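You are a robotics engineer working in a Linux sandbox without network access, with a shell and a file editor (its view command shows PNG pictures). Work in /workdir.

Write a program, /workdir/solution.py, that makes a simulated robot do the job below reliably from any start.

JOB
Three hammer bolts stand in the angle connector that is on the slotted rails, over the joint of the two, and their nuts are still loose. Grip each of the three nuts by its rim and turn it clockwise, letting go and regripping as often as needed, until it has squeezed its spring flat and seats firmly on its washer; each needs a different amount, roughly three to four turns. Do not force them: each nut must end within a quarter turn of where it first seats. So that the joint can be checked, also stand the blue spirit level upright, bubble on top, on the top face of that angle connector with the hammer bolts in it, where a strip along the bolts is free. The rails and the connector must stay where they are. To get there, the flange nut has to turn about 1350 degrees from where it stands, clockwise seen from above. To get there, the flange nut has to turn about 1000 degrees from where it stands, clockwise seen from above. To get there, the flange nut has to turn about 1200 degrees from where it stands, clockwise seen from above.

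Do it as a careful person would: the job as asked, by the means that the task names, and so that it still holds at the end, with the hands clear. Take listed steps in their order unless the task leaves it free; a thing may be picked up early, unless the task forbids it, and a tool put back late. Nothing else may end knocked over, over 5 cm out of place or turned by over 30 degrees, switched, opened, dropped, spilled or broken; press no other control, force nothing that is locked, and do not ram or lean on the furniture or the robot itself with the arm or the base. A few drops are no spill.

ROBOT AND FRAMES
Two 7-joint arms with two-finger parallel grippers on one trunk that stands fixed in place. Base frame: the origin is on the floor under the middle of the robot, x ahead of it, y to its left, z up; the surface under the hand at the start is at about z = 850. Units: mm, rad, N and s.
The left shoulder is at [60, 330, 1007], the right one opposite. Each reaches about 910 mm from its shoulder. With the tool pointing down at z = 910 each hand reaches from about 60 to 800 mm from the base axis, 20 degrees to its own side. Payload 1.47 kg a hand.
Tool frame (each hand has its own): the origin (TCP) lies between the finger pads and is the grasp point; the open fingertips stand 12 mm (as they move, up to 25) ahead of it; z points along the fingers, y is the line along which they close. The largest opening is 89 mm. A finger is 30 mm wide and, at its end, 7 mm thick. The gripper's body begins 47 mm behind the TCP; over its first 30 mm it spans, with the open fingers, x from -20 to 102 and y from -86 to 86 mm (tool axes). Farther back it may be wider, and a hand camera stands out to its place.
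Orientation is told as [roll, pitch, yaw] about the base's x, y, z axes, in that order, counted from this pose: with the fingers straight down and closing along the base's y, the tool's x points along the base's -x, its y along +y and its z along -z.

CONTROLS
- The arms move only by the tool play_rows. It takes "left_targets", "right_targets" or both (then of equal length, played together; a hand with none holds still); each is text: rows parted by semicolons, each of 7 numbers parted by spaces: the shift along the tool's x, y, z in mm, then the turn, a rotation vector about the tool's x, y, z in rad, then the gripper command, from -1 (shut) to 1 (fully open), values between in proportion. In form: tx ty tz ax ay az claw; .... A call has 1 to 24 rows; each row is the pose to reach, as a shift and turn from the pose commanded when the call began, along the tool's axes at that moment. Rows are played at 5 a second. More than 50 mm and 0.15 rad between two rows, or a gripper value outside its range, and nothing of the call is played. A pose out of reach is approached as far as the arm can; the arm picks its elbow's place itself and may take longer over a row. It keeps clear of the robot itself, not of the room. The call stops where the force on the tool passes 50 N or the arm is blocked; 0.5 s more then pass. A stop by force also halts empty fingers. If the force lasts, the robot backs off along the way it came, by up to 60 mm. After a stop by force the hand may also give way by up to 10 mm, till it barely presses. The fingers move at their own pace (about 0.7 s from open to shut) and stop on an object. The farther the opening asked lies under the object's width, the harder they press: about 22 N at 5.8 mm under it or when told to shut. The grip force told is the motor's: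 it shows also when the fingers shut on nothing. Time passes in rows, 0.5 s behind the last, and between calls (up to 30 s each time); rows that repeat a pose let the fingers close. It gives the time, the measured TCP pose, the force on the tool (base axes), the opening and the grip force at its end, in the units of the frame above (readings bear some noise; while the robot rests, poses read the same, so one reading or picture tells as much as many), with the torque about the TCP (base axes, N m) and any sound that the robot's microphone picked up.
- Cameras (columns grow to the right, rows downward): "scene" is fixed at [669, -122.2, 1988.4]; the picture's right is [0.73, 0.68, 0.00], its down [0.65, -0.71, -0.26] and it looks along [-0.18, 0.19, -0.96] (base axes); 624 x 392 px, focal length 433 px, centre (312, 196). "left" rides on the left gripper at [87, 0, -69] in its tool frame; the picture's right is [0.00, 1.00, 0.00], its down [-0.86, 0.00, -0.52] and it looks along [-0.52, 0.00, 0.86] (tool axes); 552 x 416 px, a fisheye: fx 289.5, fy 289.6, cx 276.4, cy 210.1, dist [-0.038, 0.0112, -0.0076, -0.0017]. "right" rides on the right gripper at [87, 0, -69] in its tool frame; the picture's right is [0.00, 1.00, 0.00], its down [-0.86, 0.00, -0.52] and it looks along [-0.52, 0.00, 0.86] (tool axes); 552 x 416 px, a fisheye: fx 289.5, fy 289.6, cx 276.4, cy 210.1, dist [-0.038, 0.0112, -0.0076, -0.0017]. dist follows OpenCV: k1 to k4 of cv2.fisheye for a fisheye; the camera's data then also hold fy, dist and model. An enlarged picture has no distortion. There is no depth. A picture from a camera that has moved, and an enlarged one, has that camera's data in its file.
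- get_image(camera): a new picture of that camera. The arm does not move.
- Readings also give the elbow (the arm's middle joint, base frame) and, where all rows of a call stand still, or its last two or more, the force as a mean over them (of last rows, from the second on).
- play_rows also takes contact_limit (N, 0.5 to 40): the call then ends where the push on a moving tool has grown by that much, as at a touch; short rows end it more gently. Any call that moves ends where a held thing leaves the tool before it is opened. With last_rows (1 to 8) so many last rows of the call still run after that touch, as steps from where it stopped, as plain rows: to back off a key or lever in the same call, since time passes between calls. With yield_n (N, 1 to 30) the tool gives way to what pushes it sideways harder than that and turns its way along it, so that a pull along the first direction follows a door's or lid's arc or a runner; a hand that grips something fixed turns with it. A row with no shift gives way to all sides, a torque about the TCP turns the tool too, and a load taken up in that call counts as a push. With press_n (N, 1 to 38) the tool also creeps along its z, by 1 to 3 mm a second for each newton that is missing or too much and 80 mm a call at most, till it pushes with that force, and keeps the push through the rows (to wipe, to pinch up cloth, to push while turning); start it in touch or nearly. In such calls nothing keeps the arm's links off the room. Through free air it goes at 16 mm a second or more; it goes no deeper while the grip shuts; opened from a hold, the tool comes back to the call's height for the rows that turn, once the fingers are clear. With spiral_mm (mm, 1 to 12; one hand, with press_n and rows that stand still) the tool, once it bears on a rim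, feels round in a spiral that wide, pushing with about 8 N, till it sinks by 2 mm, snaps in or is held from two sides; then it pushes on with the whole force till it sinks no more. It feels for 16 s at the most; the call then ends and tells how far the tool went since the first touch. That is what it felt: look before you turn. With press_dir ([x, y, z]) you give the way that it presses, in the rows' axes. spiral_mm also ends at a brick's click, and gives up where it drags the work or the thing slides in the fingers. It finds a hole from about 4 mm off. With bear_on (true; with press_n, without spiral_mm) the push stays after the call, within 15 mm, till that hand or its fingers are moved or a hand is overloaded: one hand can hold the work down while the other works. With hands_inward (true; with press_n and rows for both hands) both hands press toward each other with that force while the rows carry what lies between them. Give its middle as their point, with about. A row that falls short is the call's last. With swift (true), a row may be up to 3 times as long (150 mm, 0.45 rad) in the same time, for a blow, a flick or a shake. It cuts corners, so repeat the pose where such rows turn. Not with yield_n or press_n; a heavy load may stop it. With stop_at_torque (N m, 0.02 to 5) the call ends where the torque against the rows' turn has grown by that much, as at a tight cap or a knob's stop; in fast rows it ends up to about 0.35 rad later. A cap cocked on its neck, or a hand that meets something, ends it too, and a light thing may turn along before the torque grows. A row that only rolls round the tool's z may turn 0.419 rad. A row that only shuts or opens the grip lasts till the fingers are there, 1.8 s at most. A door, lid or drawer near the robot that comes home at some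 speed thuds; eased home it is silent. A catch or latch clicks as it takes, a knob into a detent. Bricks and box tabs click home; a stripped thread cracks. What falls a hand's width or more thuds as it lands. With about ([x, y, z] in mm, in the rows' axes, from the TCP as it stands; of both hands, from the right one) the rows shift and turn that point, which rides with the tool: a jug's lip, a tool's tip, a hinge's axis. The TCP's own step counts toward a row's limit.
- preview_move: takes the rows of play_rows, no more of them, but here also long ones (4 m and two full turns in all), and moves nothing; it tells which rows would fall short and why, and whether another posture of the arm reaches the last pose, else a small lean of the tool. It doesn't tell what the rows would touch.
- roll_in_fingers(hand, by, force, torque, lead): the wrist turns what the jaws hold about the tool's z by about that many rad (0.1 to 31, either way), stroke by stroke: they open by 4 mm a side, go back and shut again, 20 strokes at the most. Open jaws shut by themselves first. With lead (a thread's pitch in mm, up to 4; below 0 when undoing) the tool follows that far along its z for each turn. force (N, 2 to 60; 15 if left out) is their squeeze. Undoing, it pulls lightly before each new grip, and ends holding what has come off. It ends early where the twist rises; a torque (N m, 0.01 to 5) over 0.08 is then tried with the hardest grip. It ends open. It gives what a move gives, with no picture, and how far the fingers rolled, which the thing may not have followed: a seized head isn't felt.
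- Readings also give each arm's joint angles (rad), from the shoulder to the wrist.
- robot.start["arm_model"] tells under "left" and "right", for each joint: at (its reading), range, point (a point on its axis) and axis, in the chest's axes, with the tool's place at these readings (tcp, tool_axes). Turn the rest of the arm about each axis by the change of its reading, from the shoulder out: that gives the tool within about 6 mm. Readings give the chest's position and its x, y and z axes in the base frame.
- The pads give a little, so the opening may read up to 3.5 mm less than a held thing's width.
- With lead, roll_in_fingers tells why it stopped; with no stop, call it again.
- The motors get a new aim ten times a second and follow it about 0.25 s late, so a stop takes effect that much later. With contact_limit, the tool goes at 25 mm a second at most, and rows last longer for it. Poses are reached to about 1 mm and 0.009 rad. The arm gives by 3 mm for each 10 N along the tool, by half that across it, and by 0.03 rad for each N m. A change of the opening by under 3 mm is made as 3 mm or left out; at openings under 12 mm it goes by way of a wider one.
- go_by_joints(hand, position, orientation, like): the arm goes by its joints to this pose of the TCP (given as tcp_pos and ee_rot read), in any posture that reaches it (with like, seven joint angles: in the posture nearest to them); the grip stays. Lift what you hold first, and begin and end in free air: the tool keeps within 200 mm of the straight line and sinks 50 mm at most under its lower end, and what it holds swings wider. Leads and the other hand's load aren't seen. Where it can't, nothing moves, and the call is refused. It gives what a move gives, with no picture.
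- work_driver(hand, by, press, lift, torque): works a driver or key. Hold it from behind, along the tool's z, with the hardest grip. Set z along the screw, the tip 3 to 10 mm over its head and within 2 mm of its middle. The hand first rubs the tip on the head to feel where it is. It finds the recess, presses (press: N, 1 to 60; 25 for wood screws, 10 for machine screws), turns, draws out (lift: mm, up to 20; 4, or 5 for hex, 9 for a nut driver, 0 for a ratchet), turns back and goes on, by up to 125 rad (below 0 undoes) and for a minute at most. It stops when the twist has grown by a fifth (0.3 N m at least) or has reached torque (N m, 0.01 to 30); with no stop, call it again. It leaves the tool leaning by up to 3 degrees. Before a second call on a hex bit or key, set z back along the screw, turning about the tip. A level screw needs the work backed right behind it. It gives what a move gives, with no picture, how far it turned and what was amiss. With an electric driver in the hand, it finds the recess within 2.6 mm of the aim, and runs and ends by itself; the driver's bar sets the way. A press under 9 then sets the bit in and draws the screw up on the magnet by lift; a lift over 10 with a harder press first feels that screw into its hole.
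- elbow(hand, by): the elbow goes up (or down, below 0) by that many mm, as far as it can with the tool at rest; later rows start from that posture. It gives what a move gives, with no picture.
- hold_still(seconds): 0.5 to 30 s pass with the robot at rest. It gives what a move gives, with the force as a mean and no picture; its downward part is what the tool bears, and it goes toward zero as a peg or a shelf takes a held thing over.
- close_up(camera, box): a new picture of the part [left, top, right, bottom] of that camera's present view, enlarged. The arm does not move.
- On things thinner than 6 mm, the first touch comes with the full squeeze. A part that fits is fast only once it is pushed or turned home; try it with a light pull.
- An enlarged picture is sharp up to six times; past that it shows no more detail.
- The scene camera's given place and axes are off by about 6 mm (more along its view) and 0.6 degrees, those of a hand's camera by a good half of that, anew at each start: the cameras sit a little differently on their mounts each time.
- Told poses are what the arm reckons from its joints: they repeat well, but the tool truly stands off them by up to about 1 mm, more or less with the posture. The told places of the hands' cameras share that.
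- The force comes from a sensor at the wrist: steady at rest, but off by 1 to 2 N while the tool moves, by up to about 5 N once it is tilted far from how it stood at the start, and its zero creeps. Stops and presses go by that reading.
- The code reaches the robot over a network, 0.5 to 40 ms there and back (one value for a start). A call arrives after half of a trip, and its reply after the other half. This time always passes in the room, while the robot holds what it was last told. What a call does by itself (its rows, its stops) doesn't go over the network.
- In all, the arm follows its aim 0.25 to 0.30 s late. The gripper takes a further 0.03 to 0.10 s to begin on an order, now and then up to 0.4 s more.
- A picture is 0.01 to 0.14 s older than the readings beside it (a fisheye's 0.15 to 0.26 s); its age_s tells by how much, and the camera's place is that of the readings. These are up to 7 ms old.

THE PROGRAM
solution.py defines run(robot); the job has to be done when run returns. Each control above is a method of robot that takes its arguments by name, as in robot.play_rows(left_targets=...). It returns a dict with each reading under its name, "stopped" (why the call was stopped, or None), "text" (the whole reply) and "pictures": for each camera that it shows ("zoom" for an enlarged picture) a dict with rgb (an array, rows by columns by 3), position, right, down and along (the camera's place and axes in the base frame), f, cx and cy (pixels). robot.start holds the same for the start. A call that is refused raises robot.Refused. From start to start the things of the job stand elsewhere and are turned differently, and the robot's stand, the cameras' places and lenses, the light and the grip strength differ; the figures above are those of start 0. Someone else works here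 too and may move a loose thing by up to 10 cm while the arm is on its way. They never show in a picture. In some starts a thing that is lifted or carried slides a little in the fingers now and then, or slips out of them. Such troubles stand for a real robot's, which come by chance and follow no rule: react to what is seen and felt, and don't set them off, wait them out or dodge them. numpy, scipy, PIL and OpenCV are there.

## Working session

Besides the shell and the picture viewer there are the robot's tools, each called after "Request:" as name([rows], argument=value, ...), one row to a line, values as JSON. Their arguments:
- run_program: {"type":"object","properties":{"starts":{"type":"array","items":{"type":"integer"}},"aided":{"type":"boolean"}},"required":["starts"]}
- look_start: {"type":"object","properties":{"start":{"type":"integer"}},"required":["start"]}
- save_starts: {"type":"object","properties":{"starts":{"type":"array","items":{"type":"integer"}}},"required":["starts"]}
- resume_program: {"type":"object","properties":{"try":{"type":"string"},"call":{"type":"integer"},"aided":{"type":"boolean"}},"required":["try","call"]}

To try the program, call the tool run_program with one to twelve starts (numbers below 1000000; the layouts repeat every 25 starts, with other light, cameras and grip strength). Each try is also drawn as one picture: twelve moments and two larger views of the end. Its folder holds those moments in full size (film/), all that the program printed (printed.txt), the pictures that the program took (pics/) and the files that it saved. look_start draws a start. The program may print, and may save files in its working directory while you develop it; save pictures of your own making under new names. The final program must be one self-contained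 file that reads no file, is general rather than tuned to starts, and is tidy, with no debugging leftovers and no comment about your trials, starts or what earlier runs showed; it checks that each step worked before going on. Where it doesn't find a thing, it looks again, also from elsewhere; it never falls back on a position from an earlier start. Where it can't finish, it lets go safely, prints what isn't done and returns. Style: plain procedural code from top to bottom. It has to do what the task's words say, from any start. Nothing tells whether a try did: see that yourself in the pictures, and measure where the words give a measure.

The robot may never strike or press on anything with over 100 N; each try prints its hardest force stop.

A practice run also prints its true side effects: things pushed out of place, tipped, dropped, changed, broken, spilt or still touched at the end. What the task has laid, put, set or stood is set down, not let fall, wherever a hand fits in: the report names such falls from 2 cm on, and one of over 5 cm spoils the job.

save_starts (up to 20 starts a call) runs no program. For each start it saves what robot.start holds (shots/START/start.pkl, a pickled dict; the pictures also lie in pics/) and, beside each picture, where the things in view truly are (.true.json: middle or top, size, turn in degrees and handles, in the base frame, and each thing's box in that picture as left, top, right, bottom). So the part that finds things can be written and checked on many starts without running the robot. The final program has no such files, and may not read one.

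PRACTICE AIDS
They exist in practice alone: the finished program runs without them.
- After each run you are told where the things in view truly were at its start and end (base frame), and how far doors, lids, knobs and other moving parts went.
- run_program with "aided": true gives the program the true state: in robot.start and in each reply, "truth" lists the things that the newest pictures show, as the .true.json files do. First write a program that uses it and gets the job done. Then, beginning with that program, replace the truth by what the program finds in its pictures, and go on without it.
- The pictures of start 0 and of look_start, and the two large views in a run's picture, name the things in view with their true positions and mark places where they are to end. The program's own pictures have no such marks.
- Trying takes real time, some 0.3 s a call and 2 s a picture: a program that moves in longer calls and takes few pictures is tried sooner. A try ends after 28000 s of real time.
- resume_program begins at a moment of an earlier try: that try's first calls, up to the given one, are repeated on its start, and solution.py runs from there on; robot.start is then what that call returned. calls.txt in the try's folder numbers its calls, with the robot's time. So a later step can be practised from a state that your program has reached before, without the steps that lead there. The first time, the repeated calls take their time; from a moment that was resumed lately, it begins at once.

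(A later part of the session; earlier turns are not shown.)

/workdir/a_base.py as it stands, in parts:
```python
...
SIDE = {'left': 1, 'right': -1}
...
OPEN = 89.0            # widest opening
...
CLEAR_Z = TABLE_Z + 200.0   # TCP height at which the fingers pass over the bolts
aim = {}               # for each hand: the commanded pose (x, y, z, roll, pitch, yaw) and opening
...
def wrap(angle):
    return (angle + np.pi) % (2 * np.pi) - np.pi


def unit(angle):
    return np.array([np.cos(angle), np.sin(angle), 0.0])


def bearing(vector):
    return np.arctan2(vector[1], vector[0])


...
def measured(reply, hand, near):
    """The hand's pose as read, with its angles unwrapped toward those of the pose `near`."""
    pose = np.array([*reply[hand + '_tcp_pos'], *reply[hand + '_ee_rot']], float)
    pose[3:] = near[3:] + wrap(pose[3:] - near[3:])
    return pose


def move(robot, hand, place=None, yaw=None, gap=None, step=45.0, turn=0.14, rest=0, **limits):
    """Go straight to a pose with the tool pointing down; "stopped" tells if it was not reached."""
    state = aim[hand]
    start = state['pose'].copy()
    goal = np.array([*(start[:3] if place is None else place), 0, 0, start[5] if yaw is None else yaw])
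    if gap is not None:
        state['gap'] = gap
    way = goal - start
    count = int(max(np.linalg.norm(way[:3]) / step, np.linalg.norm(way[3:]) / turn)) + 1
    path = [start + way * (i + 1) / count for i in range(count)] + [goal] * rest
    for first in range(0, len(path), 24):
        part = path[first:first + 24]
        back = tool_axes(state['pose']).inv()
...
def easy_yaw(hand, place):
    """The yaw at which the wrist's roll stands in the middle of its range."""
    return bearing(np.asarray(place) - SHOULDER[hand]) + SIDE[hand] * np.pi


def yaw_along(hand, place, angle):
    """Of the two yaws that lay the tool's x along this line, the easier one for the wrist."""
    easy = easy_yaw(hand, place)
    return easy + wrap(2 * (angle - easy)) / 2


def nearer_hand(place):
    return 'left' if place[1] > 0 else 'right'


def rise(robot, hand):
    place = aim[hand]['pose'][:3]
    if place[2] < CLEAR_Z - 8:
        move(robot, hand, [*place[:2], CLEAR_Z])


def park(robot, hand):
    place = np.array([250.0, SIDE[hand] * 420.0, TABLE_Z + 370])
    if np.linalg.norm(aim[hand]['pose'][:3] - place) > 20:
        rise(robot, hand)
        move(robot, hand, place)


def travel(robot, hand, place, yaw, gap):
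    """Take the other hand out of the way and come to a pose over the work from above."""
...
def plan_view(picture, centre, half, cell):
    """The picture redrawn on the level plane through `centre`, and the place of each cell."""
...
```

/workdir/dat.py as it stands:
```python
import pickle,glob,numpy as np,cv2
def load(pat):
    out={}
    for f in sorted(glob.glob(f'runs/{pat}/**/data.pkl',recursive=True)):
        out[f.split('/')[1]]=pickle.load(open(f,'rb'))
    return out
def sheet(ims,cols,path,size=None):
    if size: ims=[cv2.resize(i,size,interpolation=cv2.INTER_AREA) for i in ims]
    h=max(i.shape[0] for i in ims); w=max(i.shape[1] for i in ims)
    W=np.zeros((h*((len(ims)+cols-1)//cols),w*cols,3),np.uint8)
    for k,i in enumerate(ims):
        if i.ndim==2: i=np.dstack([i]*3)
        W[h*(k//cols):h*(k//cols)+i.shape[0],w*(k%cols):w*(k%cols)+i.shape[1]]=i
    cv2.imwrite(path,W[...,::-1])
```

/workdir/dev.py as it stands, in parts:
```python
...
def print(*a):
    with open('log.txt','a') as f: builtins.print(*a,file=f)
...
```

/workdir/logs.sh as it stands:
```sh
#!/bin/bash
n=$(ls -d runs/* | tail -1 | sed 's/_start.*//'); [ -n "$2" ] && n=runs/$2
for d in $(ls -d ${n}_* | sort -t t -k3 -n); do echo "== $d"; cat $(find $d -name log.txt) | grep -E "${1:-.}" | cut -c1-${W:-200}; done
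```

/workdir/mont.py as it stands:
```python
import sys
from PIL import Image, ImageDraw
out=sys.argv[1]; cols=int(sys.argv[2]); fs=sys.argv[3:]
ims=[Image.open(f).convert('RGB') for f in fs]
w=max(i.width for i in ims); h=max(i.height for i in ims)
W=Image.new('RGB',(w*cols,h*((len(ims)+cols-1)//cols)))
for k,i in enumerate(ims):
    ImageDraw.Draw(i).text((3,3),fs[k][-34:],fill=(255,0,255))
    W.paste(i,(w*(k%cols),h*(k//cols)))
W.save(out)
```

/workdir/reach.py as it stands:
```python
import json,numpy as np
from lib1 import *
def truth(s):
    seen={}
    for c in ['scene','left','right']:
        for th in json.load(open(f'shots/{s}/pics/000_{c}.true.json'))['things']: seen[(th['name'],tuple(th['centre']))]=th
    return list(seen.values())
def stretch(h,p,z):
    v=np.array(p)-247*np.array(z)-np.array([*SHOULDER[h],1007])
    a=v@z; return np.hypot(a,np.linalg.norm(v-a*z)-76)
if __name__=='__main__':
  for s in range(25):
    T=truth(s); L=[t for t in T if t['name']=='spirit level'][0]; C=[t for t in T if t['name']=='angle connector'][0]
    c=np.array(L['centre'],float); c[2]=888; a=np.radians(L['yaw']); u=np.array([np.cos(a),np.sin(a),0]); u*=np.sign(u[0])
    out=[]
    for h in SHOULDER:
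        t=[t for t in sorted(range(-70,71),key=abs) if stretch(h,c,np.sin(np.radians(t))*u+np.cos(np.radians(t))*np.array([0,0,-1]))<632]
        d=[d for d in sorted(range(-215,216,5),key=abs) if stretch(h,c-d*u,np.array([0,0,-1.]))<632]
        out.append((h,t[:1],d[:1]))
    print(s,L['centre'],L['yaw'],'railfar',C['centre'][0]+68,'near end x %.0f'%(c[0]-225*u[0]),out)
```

```bash
cd /workdir && W=400 ./logs.sh '^[^ ]|seat_nut [lr]' | sed 's/\[(.*)\]//' | grep -E -B2 -A1 'torque|^[^ ]' | cut -c1-150
```

```text
== runs/013_start1
NUTERR [[-1.2, 1.6], [-1.8, 1.9], [-2.5, 2.9]]
STRIP [-23.1   1.4  41.4] [-0.021  1.     0.   ]
  . 97.0 seat_nut r p 451.6 -151.0 999.4 r 0.00 0.00 -1.14 F 0.1 0.0 -0.1 T 0.01 0.02 0.00 o 31.9 [700, 1050, 850]  
--
  . 141.5 seat_nut r p 451.4 -150.5 993.3 r 0.00 0.00 -1.14 F 0.1 0.0 -0.1 T 0.01 0.02 0.00 o 31.9 [1978, 1050, 850]  
  . 142.4 seat_nut r p 451.4 -150.4 993.3 r 0.00 0.00 -1.14 F 0.2 0.0 -0.1 T 0.00 0.03 0.03 o 18.0 [1978, 1050, 850]  
  . 144.0 seat_nut r p 451.0 -151.8 993.1 r 0.01 0.00 -2.67 F -3.5 -1.3 1.3 T -0.05 0.07 0.03 o 19.9 [2042, 1050, 850]  stopped in row 6 (right hand):
  . 145.7 seat_nut r p 452.9 -150.8 993.2 r 0.01 0.00 -2.66 F 0.1 0.0 -0.1 T 0.01 0.01 0.01 o 31.9 [2042, 1050, 850]  
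  . 146.4 seat_nut r p 453.8 -149.7 993.4 r -0.00 0.00 -2.52 F 0.0 0.0 -0.2 T 0.02 0.00 0.01 o 31.9 [2042, 1050, 850]  
  . 147.3 seat_nut r p 454.1 -150.0 993.4 r -0.00 0.00 -2.52 F 1.0 -0.9 -0.2 T 0.01 0.01 0.01 o 19.2 [2043, 1050, 850]  
  . 149.1 seat_nut r p 454.2 -150.4 993.3 r 0.00 0.00 -2.77 F 0.6 -1.2 -0.3 T -0.01 0.00 0.02 o 19.2 [2057, 1050, 850]  stopped in row 7 (right hand):
  . 150.3 seat_nut r p 454.2 -150.4 993.3 r 0.00 0.00 -2.77 F 0.2 0.0 -0.2 T 0.01 0.02 0.01 o 32.4 [2057, 1050, 850]  
SEATED True
  . 156.6 seat_nut r p 448.8 -49.7 1000.1 r -0.01 0.00 -0.95 F 0.1 0.0 -0.1 T 0.01 0.01 0.01 o 32.4 [2057, 1050, 850]  
--
  . 189.8 seat_nut r p 449.2 -50.7 995.9 r 0.00 0.01 -0.95 F 0.1 0.0 0.0 T 0.01 0.02 0.00 o 31.9 [2057, 1950, 850]  
  . 190.8 seat_nut r p 449.5 -50.4 995.8 r 0.00 0.01 -0.95 F 1.4 0.8 -0.1 T 0.02 0.00 0.03 o 18.0 [2057, 1950, 850]  
  . 192.6 seat_nut r p 450.3 -51.6 995.7 r -0.01 0.00 -2.97 F -1.4 -0.6 0.2 T 0.00 0.05 0.03 o 19.9 [2057, 2044, 850]  stopped in row 7 (right hand): 
  . 193.8 seat_nut r p 451.2 -51.1 995.4 r -0.00 0.00 -2.97 F 0.2 0.0 -0.1 T 0.02 0.03 0.00 o 31.9 [2057, 2044, 850]  
  . 195.0 seat_nut r p 449.8 -49.6 994.5 r 0.00 0.00 -1.78 F 0.1 0.0 0.1 T 0.01 0.00 0.00 o 31.9 [2057, 2044, 850]  
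  . 195.9 seat_nut r p 450.8 -49.9 994.5 r 0.00 0.00 -1.79 F 2.6 -0.8 0.0 T -0.01 0.02 0.01 o 18.0 [2057, 2055, 850]  
  . 197.0 seat_nut r p 450.9 -49.7 994.4 r 0.00 0.00 -1.86 F 0.9 -0.3 0.4 T 0.01 -0.02 0.02 o 18.0 [2057, 2057, 850]  stopped in row 3 (right hand): t
  . 197.7 seat_nut r p 450.8 -49.7 994.3 r 0.00 0.00 -1.86 F 0.2 -0.1 0.1 T 0.03 0.02 0.00 o 31.9 [2057, 2057, 850]  
SEATED True
  . 203.6 seat_nut r p 447.9 51.0 1000.2 r 0.00 0.00 -0.79 F 0.2 -0.1 0.1 T 0.02 0.02 0.00 o 31.9 [2057, 2057, 850]  
--
  . 244.8 seat_nut r p 447.9 51.2 994.5 r 0.00 0.00 -0.79 F 0.0 0.0 -0.2 T 0.01 -0.01 0.00 o 31.9 [2057, 2057, 1915]  
  . 245.8 seat_nut r p 447.4 51.1 994.5 r -0.00 0.00 -0.79 F -1.4 -2.4 0.3 T 0.00 0.00 0.01 o 18.0 [2057, 2057, 1914]  
  . 247.9 seat_nut r p 450.1 49.1 994.5 r 0.00 0.00 2.87 F -0.7 0.3 -0.2 T -0.05 0.04 0.10 o 18.0 [2057, 2057, 2057]  stopped in row 8 (right hand): t
  . 248.6 seat_nut r p 450.5 48.8 994.6 r -0.00 -0.00 2.87 F 0.0 0.0 -0.1 T 0.02 0.00 0.00 o 32.4 [2057, 2057, 2057]  
  . 249.7 seat_nut r p 447.9 50.7 993.6 r -0.00 -0.00 -2.22 F 0.0 -0.3 0.0 T 0.07 0.00 0.00 o 31.9 [2057, 2057, 2057]  
  . 250.9 seat_nut r p 449.2 49.2 994.5 r -0.00 -0.00 -2.22 F 1.8 -2.1 -0.1 T 0.03 0.01 0.00 o 18.0 [2057, 2057, 2052]  
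  . 252.1 seat_nut r p 449.3 49.4 994.5 r 0.00 -0.00 -2.34 F 0.8 0.2 -0.3 T 0.04 -0.02 0.03 o 18.0 [2057, 2057, 2056]  stopped in row 4 (right hand): 
  . 252.8 seat_nut r p 449.2 49.4 994.5 r 0.00 -0.00 -2.34 F 0.0 -0.2 -0.2 T 0.04 -0.01 0.01 o 31.9 [2057, 2057, 2056]  
SEATED True
== runs/013_start3
NUTERR [[1.0, 0.5], [0.6, -0.3], [0.1, 0.8]]
STRIP [-20.6  -0.1  41.4] [-0.019  1.     0.   ]
  . 89.8 seat_nut l p 454.6 -1.7 1000.0 r 0.01 0.00 -2.27 F -0.3 -0.3 -0.2 T 0.04 -0.05 -0.01 o 32.1 [700, 1050, 850]  
--
  . 135.8 seat_nut l p 454.4 -1.5 994.1 r 0.00 0.00 -2.27 F -0.1 -0.2 0.0 T 0.03 -0.01 -0.01 o 32.1 [1983, 1050, 850]  
  . 137.0 seat_nut l p 454.3 -1.6 993.8 r 0.00 0.00 -2.27 F 0.0 -0.5 -0.1 T 0.04 -0.02 0.00 o 18.1 [1983, 1050, 850]  
  . 138.5 seat_nut l p 453.4 -2.8 993.6 r 0.00 0.00 2.56 F -2.8 -0.9 0.5 T -0.03 0.09 -0.05 o 20.4 [2034, 1050, 850]  stopped in row 6 (left hand): th
  . 139.8 seat_nut l p 454.1 -3.2 993.8 r -0.01 -0.00 2.56 F -0.2 -0.2 -0.2 T 0.02 -0.03 -0.02 o 32.3 [2034, 1050, 850]  
  . 140.6 seat_nut l p 454.4 -1.9 993.5 r -0.01 -0.00 2.71 F 0.1 -0.7 -0.1 T 0.10 0.01 -0.02 o 32.3 [2034, 1050, 850]  
  . 141.5 seat_nut l p 454.2 -2.9 993.1 r -0.01 -0.00 2.70 F -1.0 -2.8 -0.3 T 0.04 -0.01 -0.02 o 20.4 [2034, 1050, 850]  
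  . 143.9 seat_nut l p 453.7 -3.7 993.3 r 0.00 0.00 2.28 F 0.7 -1.7 0.0 T -0.05 0.07 -0.02 o 20.4 [2055, 1050, 850]  stopped in row 10 (left hand): th
  . 145.1 seat_nut l p 453.7 -3.7 993.2 r 0.00 0.00 2.28 F 0.1 -0.1 0.2 T 0.01 0.01 -0.02 o 32.3 [2055, 1050, 850]  
SEATED True
  . 151.5 seat_nut l p 452.0 98.2 1000.2 r 0.00 0.00 -2.11 F -0.2 -0.1 0.0 T 0.03 -0.02 0.00 o 32.3 [2055, 1050, 850]  
--
  . 184.8 seat_nut l p 451.7 97.6 995.9 r 0.00 -0.00 -2.10 F -0.5 -0.5 0.2 T 0.06 -0.07 -0.01 o 32.1 [2055, 1956, 850]  
  . 186.2 seat_nut l p 451.7 97.6 995.9 r 0.00 -0.00 -2.10 F -0.2 -0.2 0.4 T -0.01 -0.06 -0.02 o 18.1 [2055, 1956, 850]  
  . 187.9 seat_nut l p 451.6 96.6 995.0 r -0.00 -0.00 2.27 F 2.2 -2.6 0.5 T -0.04 -0.02 0.00 o 20.4 [2055, 2037, 850]  stopped in row 7 (left hand): t
  . 188.7 seat_nut l p 451.0 98.0 995.0 r -0.00 -0.00 2.27 F -0.3 -0.1 0.4 T 0.01 -0.05 -0.01 o 32.1 [2055, 2037, 850]  
  . 189.8 seat_nut l p 451.0 98.7 995.4 r 0.00 0.00 -2.82 F -0.2 0.0 -0.1 T 0.00 -0.05 -0.01 o 32.1 [2055, 2037, 850]  
  . 190.8 seat_nut l p 451.4 98.1 995.0 r 0.00 0.00 -2.82 F 0.9 -2.7 -0.2 T 0.02 -0.07 -0.01 o 20.0 [2055, 2038, 850]  
  . 192.9 seat_nut l p 451.3 98.0 995.0 r 0.00 0.00 3.11 F -1.6 -1.0 0.1 T -0.02 -0.08 -0.01 o 20.0 [2055, 2056, 850]  stopped in row 8 (left hand): t
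  . 193.6 seat_nut l p 451.3 98.1 995.1 r 0.00 0.00 3.11 F -0.6 -0.3 -0.1 T 0.04 -0.08 -0.02 o 32.1 [2055, 2056, 850]  
SEATED True
  . 199.8 seat_nut l p 450.0 198.5 999.8 r -0.00 0.00 -1.90 F 0.0 -0.2 -0.2 T 0.03 -0.01 -0.01 o 32.1 [2055, 2056, 850]  
--
  . 239.0 seat_nut l p 450.3 198.9 995.0 r 0.00 0.00 -1.89 F -0.7 0.1 0.0 T 0.00 -0.10 -0.01 o 32.1 [2055, 2056, 1915]  
  . 240.2 seat_nut l p 450.6 199.1 994.8 r 0.00 0.00 -1.89 F 0.3 0.0 -0.1 T 0.04 -0.11 0.00 o 18.1 [2055, 2056, 1915]  
  . 242.3 seat_nut l p 449.6 199.2 993.8 r -0.00 0.00 1.74 F 2.3 -0.6 -0.6 T 0.07 -0.05 -0.04 o 20.4 [2055, 2056, 2035]  stopped in row 8 (left hand):
  . 243.6 seat_nut l p 449.3 198.3 994.2 r -0.00 0.00 1.74 F -0.4 -0.4 0.0 T 0.06 -0.06 -0.02 o 32.3 [2055, 2056, 2035]  
  . 244.7 seat_nut l p 450.1 197.6 994.1 r -0.00 0.00 2.93 F -0.4 -0.1 -0.3 T 0.00 -0.06 -0.02 o 32.3 [2055, 2056, 2035]  
  . 246.5 seat_nut l p 449.9 198.1 993.2 r -0.00 0.00 2.93 F 0.1 -0.3 -2.6 T 0.04 -0.06 0.00 o 20.4 [2055, 2056, 2035]  
  . 248.8 seat_nut l p 449.9 198.1 993.4 r 0.00 0.00 2.53 F -2.5 -0.4 -0.3 T 0.00 -0.09 -0.01 o 20.4 [2055, 2056, 2055]  stopped in row 9 (left hand):
  . 250.5 seat_nut l p 449.9 198.1 992.4 r 0.00 0.00 2.53 F -0.6 -0.5 -0.4 T 0.07 -0.08 -0.01 o 32.3 [2055, 2056, 2055]  
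SEATED True
```

```bash
cd /workdir && cat > t3.py <<'EOF'
exec(open('a_base.py').read())
from dat import *; from reach import truth
import pickle
def blue(view):
    r,g,b=np.moveaxis(view,2,0)
    return (b-np.maximum(r,g))/(b+25)
ims=[]
for s in range(25):
    st=pickle.load(open(f'shots/{s}/start.pkl','rb'))
    L=[t for t in truth(s) if t['name']=='spirit level'][0]
    view,grid=plan_view(st['pictures']['scene'],[600,100,870],(400,650),3)
    B=blue(view)
    ims.append(np.vstack([view.astype('u1'),np.dstack([(B>0.1)*255,(B>0.18)*255,(B>0.26)*255]).astype('u1')]))
sheet(ims[:15],5,'view/m.png',(347,428)); sheet(ims[15:],5,'view/z.png',(347,428))
EOF
python3 t3.py
```

```text
(no output)
```

View /workdir/view/m.png

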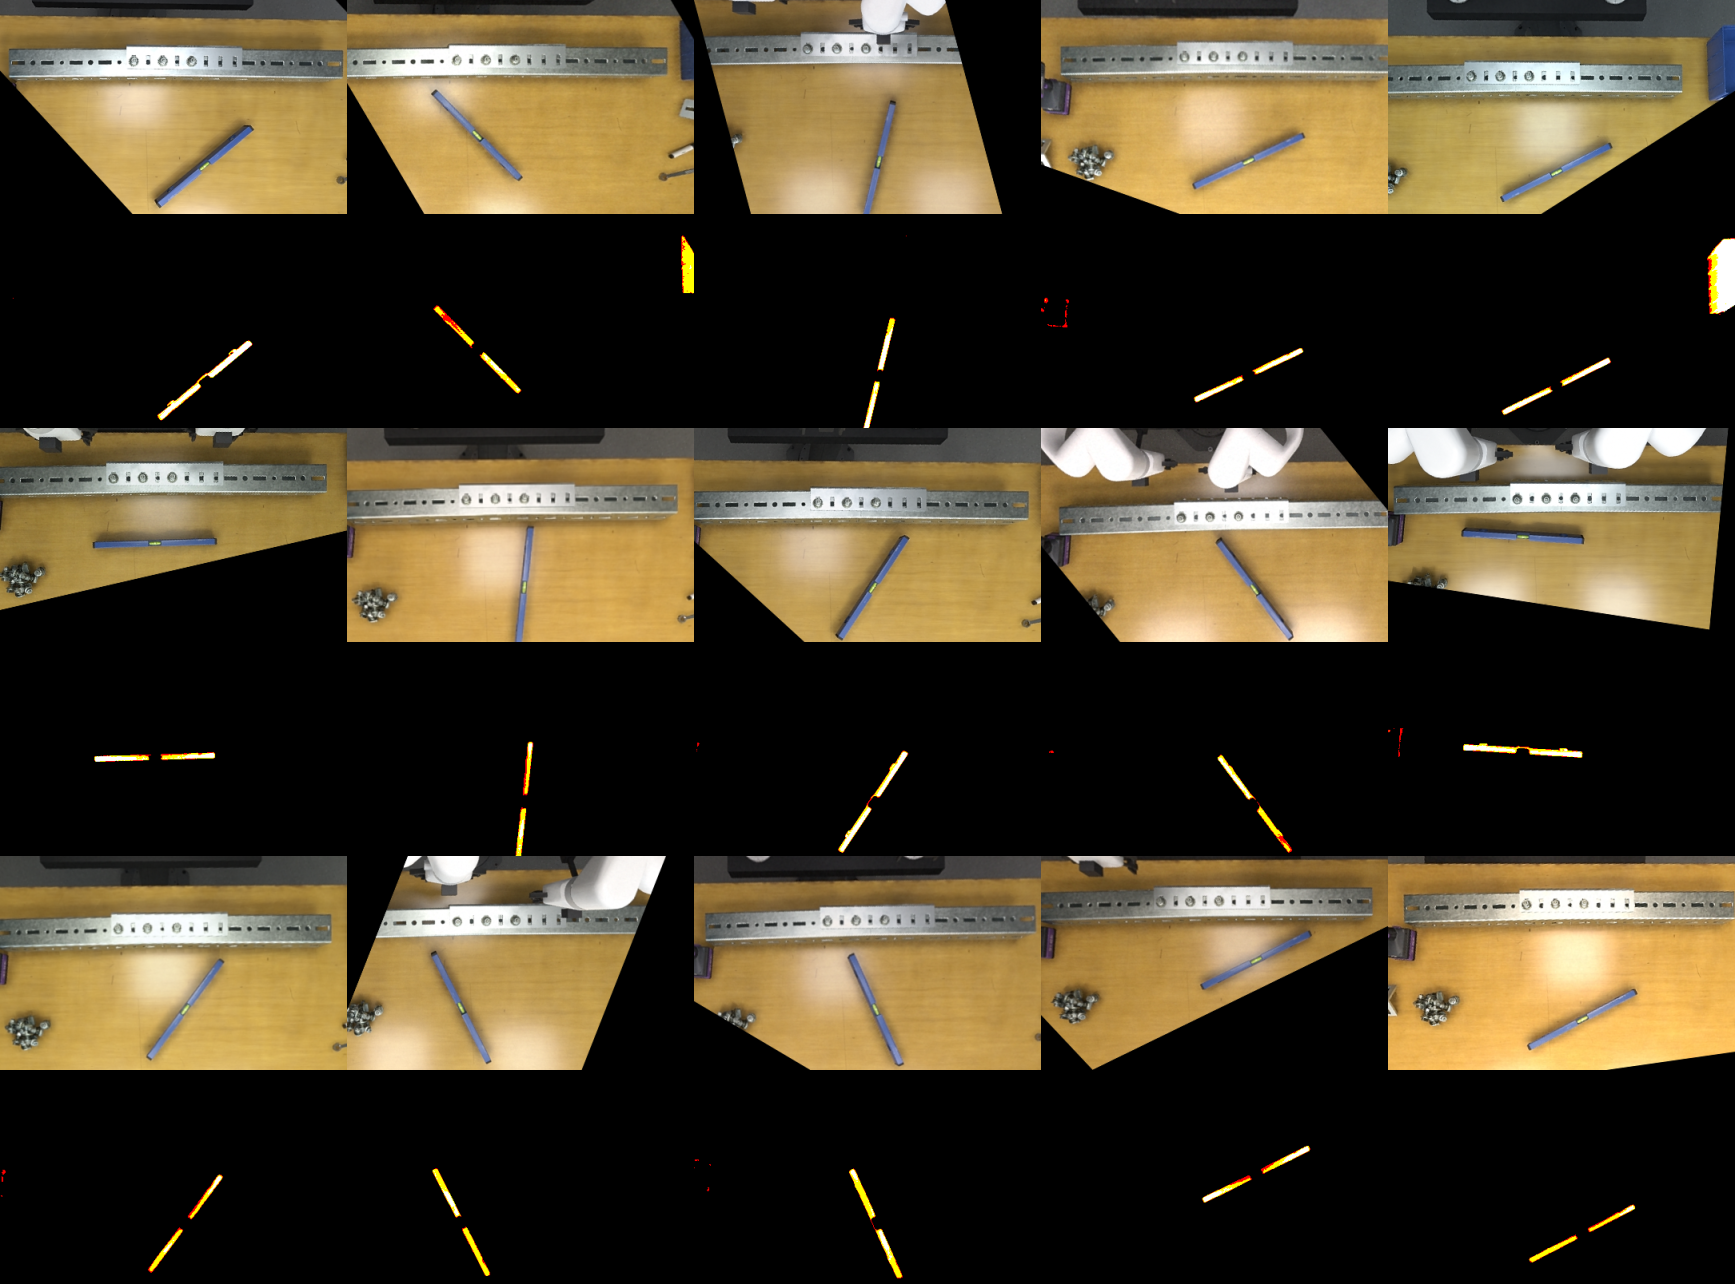

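```bash
cd /workdir && python3 - <<'EOF'
s=open('a_base.py').read()
s=s.replace('''def move(robot, hand, place=None, yaw=None, gap=None, step=45.0, turn=0.14, rest=0, **limits):
    """Go straight to a pose with the tool pointing down; "stopped" tells if it was not reached."""''','''def move(robot, hand, place=None, yaw=None, gap=None, roll=0.0, step=45.0, turn=0.14, rest=0, **limits):
    """Go straight to a pose, the tool pointing down unless rolled; "stopped" tells if it was not reached."""''')
s=s.replace("place), 0, 0, start[5]","place), roll, 0, start[5]")
open('a_base.py','w').write(s)
EOF
python3 -c "
from reach import *
for s in range(25):
    T=truth(s); L=[t for t in T if t['name']=='spirit level'][0]; C=[t for t in T if t['name']=='angle connector'][0]
    print(s,L['centre'][:2],L['yaw'],C['centre'][:2],end=' | ')
"
cat > p_geo.py <<'EOF'
def tl(r): return [t for t in r['truth'] if t['name']=='spirit level'][0]
def run(robot):
    for hand in SIDE:
        aim[hand] = {'pose': measured(robot.start, hand, np.zeros(6)), 'gap': OPEN}
    T=robot.start['truth']; C=np.array([t for t in T if t['name']=='angle connector'][0]['centre']); face=C[0]+66
    h='left'; y=C[1]+330
    for yaw,cases in ((np.pi/2,[(880,70),(880,60),(888,45),(888,32),(905,45),(905,32),(915,32)]),(np.pi,[(896,45),(926,45)])):
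      for z,gap in cases:
        travel(robot,h,[face+120,y,CLEAR_Z],yaw,gap)
        move(robot,h,[face+120,y,z])
        r=move(robot,h,[face+10,y,z],contact_limit=3,step=4)
        print('CLEAR',round(yaw,2),z,gap,round(r[h+'_tcp_pos'][0]-face,1),r['stopped'])
        move(robot,h,[face+120,y,z])
    L=tl(robot.get_image(camera='scene')); c=np.array(L['centre'],float); a=np.radians(L['yaw'])
    h=nearer_hand(c); n=unit(a+np.pi/2); n*=np.sign(n[0])
    yaw=yaw_along(h,c,a)
    travel(robot,h,[*(c-40*n)[:2],CLEAR_Z],yaw,0); move(robot,h,[*(c-40*n)[:2],922]); move(robot,h,[*(c+15*n)[:2],922],step=5); rise(robot,h)
    robot.hold_still(seconds=1)
    L=tl(robot.get_image(camera='scene')); print(L); c=np.array(L['centre'],float); a=np.radians(L['yaw'])
    travel(robot,h,[*c[:2],CLEAR_Z],yaw,89); robot.get_image(camera=h)
    yaw=yaw_along(h,c,bearing(n))
    travel(robot,h,[*c[:2],CLEAR_Z],yaw,70)
    move(robot,h,[*c[:2],910]); r=move(robot,h,[*c[:2],880],step=2,contact_limit=4)
    p=aim[h]['pose'][:3].copy()
    r=move(robot,h,p-[0,0,2]); r=move(robot,h,p-[0,0,2]-30*n,step=8); print(tl(r))
    r=move(robot,h,p-[0,0,2]+20*n,step=8); print(tl(r))
    rise(robot,h); robot.get_image(camera='scene')
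EOF
cat a_base.py p_geo.py dev.py > solution.py
```

```text
0 [821.0, 218.0] 130.0 [434.0, 123.0] | 1 [714.0, -64.0] 45.0 [434.0, 23.0] | 2 [810.0, 142.0] -13.0 [384.0, 73.0] | 3 [809.0, 230.0] -65.0 [434.0, 173.0] | 4 [833.0, 91.0] 117.0 [484.0, -27.0] | 5 [628.0, 37.0] -88.0 [384.0, 73.0] | 6 [803.0, 104.0] -6.0 [484.0, 73.0] | 7 [794.0, 110.0] -33.0 [484.0, 73.0] | 8 [778.0, 250.0] -144.0 [484.0, 173.0] | 9 [601.0, -37.0] 87.0 [434.0, 123.0] | 10 [780.0, 131.0] -37.0 [484.0, 73.0] | 11 [770.0, -134.0] -154.0 [434.0, 23.0] | 12 [761.0, 126.0] -157.0 [434.0, 123.0] | 13 [599.0, 272.0] -64.0 [384.0, 123.0] | 14 [808.0, 191.0] -63.0 [384.0, 173.0] | 15 [785.0, 121.0] -162.0 [434.0, 73.0] | 16 [823.0, 169.0] -31.0 [484.0, 173.0] | 17 [795.0, 216.0] 146.0 [434.0, 173.0] | 18 [769.0, 115.0] -51.0 [434.0, 123.0] | 19 [796.0, 33.0] 141.0 [434.0, 73.0] | 20 [727.0, 218.0] -117.0 [434.0, 123.0] | 21 [724.0, 145.0] -36.0 [434.0, 173.0] | 22 [639.0, -35.0] 117.0 [434.0, 123.0] | 23 [747.0, 35.0] -163.0 [434.0, 73.0] | 24 [599.0, -46.0] 98.0 [434.0, 123.0] | 
```

Request:
run_program(starts=[9], aided=true)

```text
start 9: the program ran to its end; ended at 123 s after 68 calls; force stops 0; side effects: spirit level tipped; picture: runs/014_start9/film.png
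truly, at the start (base frame, mm): flange nut middle [453.0, -52.0, 975.0], turned to 700.0 degrees (shut 0.0, open 2051.0); flange nut middle [451.0, 48.0, 974.0], turned to 1050.0 degrees (shut 0.0, open 2051.0); flange nut middle [450.0, 148.0, 975.0], turned to 850.0 degrees (shut 0.0, open 2051.0); spirit level middle [601.0, -37.0, 876.0], turned 87.0 degrees; angle connector middle [434.0, 123.0, 916.0], turned 90.0 degrees; sprung washer middle [453.0, -52.0, 961.0], slid to 8.0 (shut 0.0, open 18.0); hammer bolt middle [453.0, -52.0, 965.0], turned 91.0 degrees; sprung washer middle [450.0, 148.0, 961.0], slid to 8.0 (shut 0.0, open 18.0); hammer bolt middle [450.0, 148.0, 965.0], turned 90.0 degrees; sprung washer middle [451.0, 48.0, 961.0], slid to 8.0 (shut 0.0, open 18.0); hammer bolt middle [451.0, 48.0, 965.0], turned 91.0 degrees; slotted rail middle [455.0, -192.0, 900.0], turned 91.0 degrees
truly, at the end (base frame, mm): flange nut middle [453.0, -52.0, 975.0], turned to 700.0 degrees (shut 0.0, open 2051.0); flange nut middle [451.0, 48.0, 974.0], turned to 1050.0 degrees (shut 0.0, open 2051.0); flange nut middle [450.0, 148.0, 975.0], turned to 850.0 degrees (shut 0.0, open 2051.0); spirit level middle [651.0, -40.0, 861.0], turned 87.0 degrees; angle connector middle [434.0, 123.0, 916.0], turned 90.0 degrees; sprung washer middle [453.0, -52.0, 961.0], slid to 8.0 (shut 0.0, open 18.0); hammer bolt middle [453.0, -52.0, 965.0], turned 91.0 degrees; sprung washer middle [451.0, 48.0, 961.0], slid to 8.0 (shut 0.0, open 18.0); hammer bolt middle [451.0, 48.0, 965.0], turned 91.0 degrees; sprung washer middle [450.0, 148.0, 961.0], slid to 8.0 (shut 0.0, open 18.0); slotted rail middle [455.0, -192.0, 900.0], turned 91.0 degrees; hammer bolt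 middle [450.0, 148.0, 965.0], turned 90.0 degrees; flange nut middle [786.0, -341.0, 890.0], turned to -0.0 degrees (shut 0.0, open 3703.0); hammer bolt middle [786.0, -341.0, 876.0], turned 147.0 degrees; sprung washer middle [786.0, -341.0, 864.0], slid to -0.0 (shut 0.0, open 18.0); slotted rail middle [450.0, 391.0, 900.0], turned 90.0 degrees
truly, parts that move: flange nut turns from 0 (shut) to 2051 (open) degrees: 700 at the start, 700 to 700 on the way, 700 at the end; flange nut turns from 0 (shut) to 2051 (open) degrees: 1050 at the start, 1050 to 1050 on the way, 1050 at the end; flange nut turns from 0 (shut) to 2051 (open) degrees: 850 at the start, 850 to 850 on the way, 850 at the end; sprung washer slides from 0 (shut) to 18 (open) mm: 8 at the start, -0 to 8 on the way, -0 at the end; direction switch slides from -5 (shut) to 5 (open) mm: 5 at the start, 5 to 5 on the way, 5 at the end; pack release key slides from 0 (shut) to 4 (open) mm: -0 at the start, -0 to -0 on the way, -0 at the end; wrench trigger slides from 0 (shut) to 8 (open) mm: -0 at the start, -0 to -0 on the way, -0 at the end; flange nut turns from 0 (shut) to 3703 (open) degrees: -0 at the start, -0 to -0 on the way, -0 at the end
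```

```bash
cd /workdir && W=200 ./logs.sh '^CLEAR'; W=220 ./logs.sh . | tail -24
```

```text
== runs/014_start9
CLEAR 1.57 880 70 79.6 stopped in row 13 (left hand): the force on the tool changed by as much as was asked; the commanded pose now lies on the row's line, as far along as the tool got
CLEAR 1.57 880 60 76.7 stopped in row 13 (left hand): the force on the tool changed by as much as was asked; the commanded pose now lies on the row's line, as far along as the tool got
CLEAR 1.57 888 45 71.3 stopped in row 15 (left hand): the force on the tool changed by as much as was asked; the commanded pose now lies on the row's line, as far along as the tool got
CLEAR 1.57 888 32 66.2 stopped in row 16 (left hand): the force on the tool changed by as much as was asked; the commanded pose now lies on the row's line, as far along as the tool got
CLEAR 1.57 905 45 63.7 stopped in row 17 (left hand): the force on the tool changed by as much as was asked; the commanded pose now lies on the row's line, as far along as the tool got
CLEAR 1.57 905 32 63.4 stopped in row 17 (left hand): the force on the tool changed by as much as was asked; the commanded pose now lies on the row's line, as far along as the tool got
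CLEAR 1.57 915 32 45.4 stopped in row 21 (left hand): the force on the tool changed by as much as was asked; the commanded pose now lies on the row's line, as far along as the tool got
CLEAR 3.14 896 45 19.7 stopped in row 4 (left hand): the force on the tool changed by as much as was asked; the commanded pose now lies on the row's line, as far along as the tool got
CLEAR 3.14 926 45 15.4 stopped in row 4 (left hand): the force on the tool changed by as much as was asked; the commanded pose now lies on the row's line, as far along as the tool got
  . 93.7  l p 619.2 453.1 926.2 r 0.00 -0.00 -3.14 F -0.1 0.4 0.2 T -0.06 -0.02 0.00 o 44.8 [700, 1050, 850] [(601, -37, 876, 87, 0)] 
  .  get_image {'camera': 'scene'} [(601, -37, 876, 87, 0)]
  . 95.7 travel/park/rise l p 621.1 453.4 1049.0 r 0.00 -0.00 -3.14 F -0.1 0.5 0.1 T -0.07 -0.03 -0.01 o 44.8 [700, 1050, 850] [(601, -37, 876, 87, 0)] 
  . 99.0 travel/park l p 251.3 420.2 1221.1 r -0.00 -0.00 -3.14 F -0.3 0.3 0.3 T -0.04 -0.06 -0.01 o 44.8 [700, 1050, 850] [(601, -37, 876, 87, 0)] 
  . 102.9 travel r p 560.8 -35.3 1050.1 r 0.00 0.00 -1.62 F 0.1 -0.1 0.1 T 0.00 0.02 0.00 o 0.0 [700, 1050, 850] [(601, -37, 876, 87, 0)] 
  . 104.1  r p 560.9 -35.3 923.0 r 0.00 0.00 -1.62 F 0.2 -0.3 0.4 T 0.03 0.04 0.01 o 0.0 [700, 1050, 850] [(601, -37, 876, 87, 0)] 
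  . 107.0  r p 615.5 -37.7 921.0 r 0.00 0.00 -1.62 F 0.1 -0.2 0.4 T 0.02 0.02 0.00 o 0.0 [700, 1050, 850] [(629, -39, 861, 87, 90)] 
  . 108.2 rise r p 616.5 -37.8 1049.4 r 0.00 0.00 -1.62 F -0.1 0.0 -0.4 T -0.01 -0.01 0.01 o 0.0 [700, 1050, 850] [(629, -39, 861, 87, 90)] 
  .  hold_still {'seconds': 1} [(629, -39, 861, 87, 90)]
  .  get_image {'camera': 'scene'} [(629, -39, 861, 87, 90)]
{'name': 'spirit level', 'centre': [629.0, -39.0, 861.0], 'size': [450.0, 22.0, 52.0], 'yaw': 87.0, 'tilt': 90, 'foot_top_z': [850.0, 872.0]}
  . 110.7 travel r p 629.1 -38.9 1050.2 r -0.00 0.00 -1.62 F 0.0 -0.1 0.1 T 0.01 0.00 0.00 o 88.8 [700, 1050, 850] [(629, -39, 861, 87, 90)] 
  .  get_image {'camera': 'right'} [(629, -39, 861, 87, 90)]
  . 112.1 travel r p 628.8 -39.2 1050.4 r -0.00 -0.00 3.08 F 0.1 -0.4 -0.1 T 0.03 0.03 0.00 o 69.7 [700, 1050, 850] [(629, -39, 861, 87, 90)] 
  . 113.0 travel r p 628.8 -39.3 1050.1 r -0.00 -0.00 3.09 F 0.1 -0.2 0.1 T 0.01 0.02 0.00 o 69.7 [700, 1050, 850] [(629, -39, 861, 87, 90)] 
  . 114.5  r p 628.3 -39.3 910.2 r -0.00 -0.00 3.09 F 0.1 -0.3 0.2 T 0.03 0.01 0.00 o 69.7 [700, 1050, 850] [(629, -39, 861, 87, 90)] 
  . 117.7  r p 628.8 -38.7 891.0 r -0.00 -0.00 3.09 F -0.3 -0.3 1.4 T 0.01 0.01 -0.01 o 69.9 [700, 1050, 850] [(629, -39, 861, 87, 90)] stopped in row 13 (right hand): the force on the tool change
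  . 118.4  r p 628.8 -38.6 890.9 r -0.00 0.00 3.09 F -0.6 -0.2 3.3 T -0.09 0.03 -0.01 o 69.9 [700, 1050, 850] [(629, -39, 861, 87, 90)] 
  . 119.8  r p 599.6 -38.0 890.8 r 0.00 0.00 3.09 F 1.8 0.0 3.3 T 0.00 0.03 0.03 o 69.9 [700, 1050, 850] [(608, -38, 861, 84, 90)] 
{'name': 'spirit level', 'centre': [608.0, -38.0, 861.0], 'size': [450.0, 22.0, 52.0], 'yaw': 84.0, 'tilt': 90, 'foot_top_z': [850.0, 872.0]}
  . 121.7  r p 648.9 -39.9 890.8 r 0.00 0.00 3.09 F -1.3 -0.2 4.8 T -0.03 0.01 -0.01 o 70.5 [700, 1050, 850] [(651, -40, 861, 87, 90)] 
{'name': 'spirit level', 'centre': [651.0, -40.0, 861.0], 'size': [450.0, 22.0, 52.0], 'yaw': 87.0, 'tilt': 90, 'foot_top_z': [850.0, 872.0]}
  . 123.2 rise r p 649.0 -39.8 1050.3 r -0.00 0.00 3.09 F -0.1 0.2 -0.3 T -0.02 0.00 0.00 o 69.7 [700, 1050, 850] [(651, -40, 861, 87, 90)] 
  .  get_image {'camera': 'scene'} [(651, -40, 861, 87, 90)]
```

```bash
cd /workdir && ls runs/014_start9/pics/*.png && python3 mont.py view/m.png 2 $(ls runs/014_start9/pics/*right.png | tail -1) $(ls runs/014_start9/pics/*scene.png | tail -1)
```

```text
runs/014_start9/pics/000_left.png
runs/014_start9/pics/000_right.png
runs/014_start9/pics/000_scene.png
runs/014_start9/pics/063_scene.png
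runs/014_start9/pics/073_scene.png
runs/014_start9/pics/075_right.png
runs/014_start9/pics/085_scene.png
```

View /workdir/view/m.png

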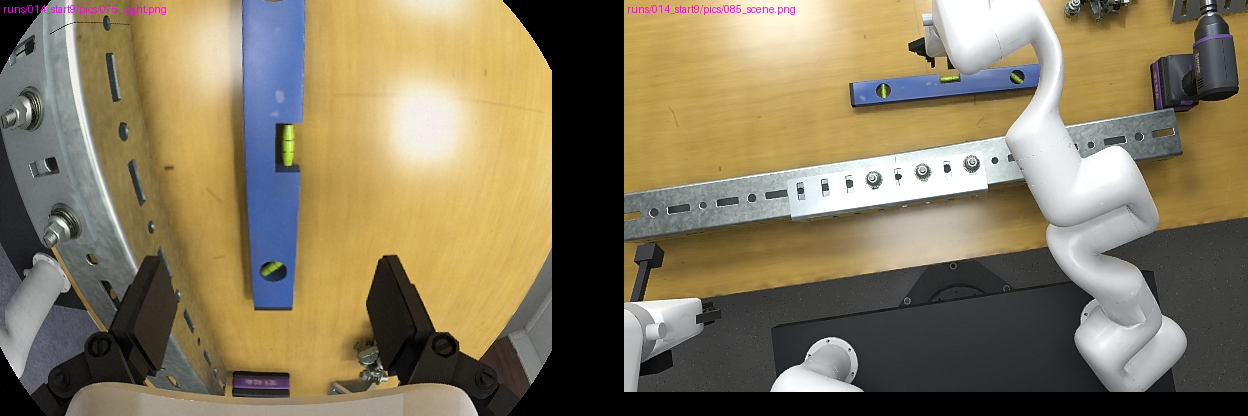

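```bash
cd /workdir && tail -3 runs/014_start9/calls.txt | cut -c1-150; cat > p_ho.py <<'EOF'
def tl(r): return [t for t in r['truth'] if t['name']=='spirit level'][0]
def run(robot):
    for hand in SIDE:
        near=np.array([0,0,0,0,0,easy_yaw(hand,robot.start[hand+'_tcp_pos'])])
        aim[hand] = {'pose': measured(robot.start, hand, near), 'gap': OPEN}
    L=tl(robot.get_image(camera='scene')); c=np.array(L['centre'],float); a=np.radians(L['yaw'])
    A='right'; B='left'
    v=unit(a+np.pi/2); v*=np.sign(v[0])
    yaw=bearing(v)+SIDE[A]*np.pi/2; e=easy_yaw(A,c); yaw=e+wrap(yaw-e)
    g=c-35*unit(yaw); g[2]=877
    travel(robot,A,[*g[:2],CLEAR_Z],yaw,72)
    move(robot,A,g+[0,0,30]); move(robot,A,g,contact_limit=6); move(robot,A,gap=0)
    meet=np.array([610,SIDE[B]*100,1095.])
    y2=SIDE[A]*np.pi/2
    pa=meet-35*unit(y2)-[16,0,0]
    move(robot,A,[*g[:2],1000]); move(robot,A,[590,g[1],1095],y2)
    r=move(robot,A,pa,y2,roll=-SIDE[A]*np.pi/2,rest=1); print(r['text']); robot.get_image(camera='scene')
    pb=meet+28*unit(y2)+[0,0,12]
    r=move(robot,B,pb+[-40,SIDE[B]*120,80],-y2,gap=50); 
    r=move(robot,B,pb+[0,0,60]); robot.get_image(camera=B)
    r=move(robot,B,pb,contact_limit=5); r=move(robot,B,gap=0); print(r['text']); robot.get_image(camera='scene')
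    r=move(robot,A,gap=75,roll=-SIDE[A]*np.pi/2)
    r=move(robot,A,pa-[70,0,0],roll=-SIDE[A]*np.pi/2)
    r=move(robot,A,[400,SIDE[A]*250,1200])
    park(robot,A)
    r=move(robot,B,[640,pb[1],905]); r=move(robot,B,[640,pb[1],870],step=2,contact_limit=6)
    r=move(robot,B,gap=45); rise(robot,B); robot.get_image(camera='scene')
EOF
cat a_base.py p_ho.py dev.py > solution.py
```

```text
66 121.7 s play_rows
67 123.2 s play_rows
68 123.2 s get_image
```

Request:
resume_program(try="014_start9", call=68, aided=true)

```text
start 9: the program ran to its end; ended at 160 s after 25 calls; force stops 0; side effects: spirit level tipped; spirit level was dropped, not set down; picture: runs/015_start9/film.png
truly, at the start (base frame, mm): flange nut middle [453.0, -52.0, 975.0], turned to 700.0 degrees (shut 0.0, open 2051.0); flange nut middle [451.0, 48.0, 974.0], turned to 1050.0 degrees (shut 0.0, open 2051.0); flange nut middle [450.0, 148.0, 975.0], turned to 850.0 degrees (shut 0.0, open 2051.0); spirit level middle [601.0, -37.0, 876.0], turned 87.0 degrees; angle connector middle [434.0, 123.0, 916.0], turned 90.0 degrees; sprung washer middle [453.0, -52.0, 961.0], slid to 8.0 (shut 0.0, open 18.0); hammer bolt middle [453.0, -52.0, 965.0], turned 91.0 degrees; sprung washer middle [450.0, 148.0, 961.0], slid to 8.0 (shut 0.0, open 18.0); hammer bolt middle [450.0, 148.0, 965.0], turned 90.0 degrees; sprung washer middle [451.0, 48.0, 961.0], slid to 8.0 (shut 0.0, open 18.0); hammer bolt middle [451.0, 48.0, 965.0], turned 91.0 degrees; slotted rail middle [455.0, -192.0, 900.0], turned 91.0 degrees
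truly, at the end (base frame, mm): flange nut middle [453.0, -52.0, 975.0], turned to 700.0 degrees (shut 0.0, open 2051.0); flange nut middle [451.0, 48.0, 974.0], turned to 1050.0 degrees (shut 0.0, open 2051.0); spirit level middle [635.0, 111.0, 861.0], turned 87.0 degrees; angle connector middle [434.0, 123.0, 916.0], turned 90.0 degrees; sprung washer middle [451.0, 48.0, 961.0], slid to 8.0 (shut 0.0, open 18.0); hammer bolt middle [451.0, 48.0, 965.0], turned 91.0 degrees; sprung washer middle [450.0, 148.0, 961.0], slid to 8.0 (shut 0.0, open 18.0); sprung washer middle [453.0, -52.0, 961.0], slid to 8.0 (shut 0.0, open 18.0); hammer bolt middle [453.0, -52.0, 965.0], turned 91.0 degrees; slotted rail middle [455.0, -192.0, 900.0], turned 91.0 degrees; direction switch middle [566.0, -523.0, 1013.0], slid to 5.0 (shut -5.0, open 5.0); impact wrench middle [577.0, -529.0, 993.0], turned -95.0 degrees; slotted rail middle [450.0, 391.0, 900.0], turned 90.0 degrees; pack release key middle [522.0, -524.0, 921.0], slid to -0.0 (shut 0.0, open 4.0)
truly, parts that move: flange nut turns from 0 (shut) to 2051 (open) degrees: 700 at the start, 700 to 700 on the way, 700 at the end; flange nut turns from 0 (shut) to 2051 (open) degrees: 1050 at the start, 1050 to 1050 on the way, 1050 at the end; flange nut turns from 0 (shut) to 2051 (open) degrees: 850 at the start, 850 to 850 on the way, 850 at the end; sprung washer slides from 0 (shut) to 18 (open) mm: 8 at the start, -0 to 8 on the way, 8 at the end; direction switch slides from -5 (shut) to 5 (open) mm: 5 at the start, 5 to 5 on the way, 5 at the end; pack release key slides from 0 (shut) to 4 (open) mm: -0 at the start, -0 to -0 on the way, -0 at the end; wrench trigger slides from 0 (shut) to 8 (open) mm: -0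 at the start, -0 to -0 on the way, -0 at the end; flange nut turns from 0 (shut) to 3703 (open) degrees: -0 at the start, -0 to -0 on the way, -0 at the end
```

```bash
cd /workdir && W=230 ./logs.sh '^  \.|joint|elbow' | sed 's/\[700, 1050, 850\]//'; d=$(ls -d runs/* | tail -1); python3 mont.py view/m.png 3 $(ls $d/pics/*.png | tail -5)
```

```text
== runs/015_start9
  .  get_image {'camera': 'scene'} [(651, -40, 861, 87, 90)]
  . 125.0 travel r p 648.0 -40.7 1049.7 r -0.00 -0.00 -1.62 F 0.1 -0.1 0.2 T 0.00 0.01 0.01 o 72.9  [(651, -40, 861, 87, 90)] 
  . 125.8 travel r p 648.0 -40.5 1049.4 r -0.00 -0.00 -1.62 F 0.1 -0.2 0.3 T 0.02 0.02 0.00 o 72.9  [(651, -40, 861, 87, 90)] 
  . 127.3  r p 653.0 -5.2 906.1 r -0.00 -0.00 -1.62 F 0.0 -0.1 -0.1 T 0.01 0.01 0.00 o 72.9  [(651, -40, 861, 87, 90)] 
  . 129.1  r p 652.6 -5.3 877.4 r 0.00 -0.00 -1.62 F -0.2 -0.1 0.2 T 0.01 -0.03 0.00 o 72.9  [(651, -40, 861, 87, 90)] 
  . 130.5  r p 652.6 -5.2 877.4 r 0.00 -0.00 -1.62 F -0.5 -0.6 1.2 T 0.03 0.10 -0.05 o 52.4  [(651, -40, 861, 87, 90)] 
  . 131.6  r p 653.5 -5.2 996.9 r -0.01 0.00 -1.62 F 0.2 -0.4 -5.5 T 0.20 0.03 0.01 o 52.1  [(652, -40, 980, 87, 90)] 
  . 132.8  r p 591.0 -5.3 1092.9 r -0.01 -0.00 -1.57 F 0.6 -0.3 -4.9 T 0.16 0.06 0.01 o 52.1  [(591, -40, 1076, 90, 90)] 
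  . 135.9  r p 593.8 134.4 1094.6 r 1.57 -0.00 -1.57 F 2.3 0.6 -3.0 T 0.12 0.25 -0.09 o 52.1  [(610, 99, 1094, 91, 0)] 
left_joint angles: [0.461, -0.82, -0.347, 1.861, -0.286, 2.054, 0.084]
left_elbow: [-94.1, 426.2, 1243.0]
right_joint angles: [1.122, 0.414, -0.208, 1.716, -1.878, 0.997, 0.667]
right_elbow: [141.1, -185.9, 1255.1]
right joints allow a turn about the tool's z of: [2.269, -3.665]
  .  get_image {'camera': 'scene'} [(610, 99, 1094, 91, 0)]
  . 139.7  l p 568.5 193.2 1187.2 r 0.00 0.00 1.57 F -0.3 0.0 0.1 T 0.01 -0.07 0.00 o 50.0  [(610, 99, 1094, 91, 0)] 
  . 141.2  l p 594.5 128.4 1175.8 r 0.00 -0.03 1.56 F -4.8 27.0 7.6 T 0.52 0.24 -0.87 o 51.3  [(624, 77, 1089, 91, 2)] 
  .  get_image {'camera': 'left'} [(624, 77, 1089, 91, 2)]
  . 142.5  l p 596.3 126.0 1172.0 r 0.00 -0.03 1.56 F 0.0 -0.3 0.5 T 0.02 -0.02 -0.01 o 50.0  [(626, 74, 1084, 91, 3)] stopped in row 1 (left hand): the force on the tool changed 
  . 144.6  l p 596.0 125.8 1171.5 r 0.00 0.00 1.57 F -0.2 0.1 0.5 T -0.02 -0.03 -0.01 o 0.0  [(626, 75, 1085, 91, 3)] 
left_joint angles: [0.532, 0.634, -0.466, 0.569, 0.297, 1.979, -1.3]
left_elbow: [253.8, 243.0, 1215.0]
right_joint angles: [1.089, 0.391, -0.225, 1.763, -1.93, 0.962, 0.77]
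right_elbow: [144.0, -194.0, 1258.0]
left joints allow a turn about the tool's z of: [1.745, -4.363]
  .  get_image {'camera': 'scene'} [(626, 75, 1085, 91, 3)]
  . 146.5  r p 608.9 110.4 1086.7 r 1.57 0.06 -1.57 F 2.3 0.7 -2.8 T 0.09 0.23 -0.09 o 70.5  [(621, 63, 1062, 92, 28)] 
  . 148.0  r p 524.1 135.1 1095.9 r 1.57 -0.01 -1.57 F 2.5 0.5 -2.8 T 0.19 0.22 -0.06 o 74.8  [(534, 82, 1068, 92, 28)] 
  . 149.4  r p 484.9 15.9 1131.5 r 1.09 -0.00 -1.57 F 2.2 0.5 0.4 T -0.06 0.22 -0.06 o 72.1  [(544, 35, 991, 118, 89)] stopped in row 4 (right hand): the held thing left the tool;
  . 152.4 park r p 249.7 -419.3 1219.9 r 0.00 0.01 -1.56 F -0.1 -0.2 0.4 T 0.02 -0.01 0.01 o 75.3  [(635, 111, 861, 87, 90)]  heard: thud
  . 154.5  l p 640.4 72.5 903.4 r 0.01 0.00 1.57 F -0.1 0.0 0.0 T 0.01 -0.03 -0.01 o 0.0  [(635, 111, 861, 87, 90)] 
  . 156.8  l p 640.6 71.5 894.8 r 0.00 0.00 1.57 F -0.4 -0.2 1.0 T 0.02 -0.06 -0.01 o 0.0  [(635, 111, 861, 87, 90)] stopped in row 9 (left hand): the force on the tool changed 
  . 158.1  l p 640.5 71.5 894.8 r 0.00 0.00 1.57 F -0.2 0.0 0.5 T -0.02 -0.05 -0.01 o 44.8  [(635, 111, 861, 87, 90)] 
  . 160.2 rise l p 640.2 71.9 1048.7 r 0.00 0.00 1.57 F -0.1 -0.2 0.5 T 0.04 -0.01 -0.01 o 44.8  [(635, 111, 861, 87, 90)] 
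  .  get_image {'camera': 'scene'} [(635, 111, 861, 87, 90)]
```

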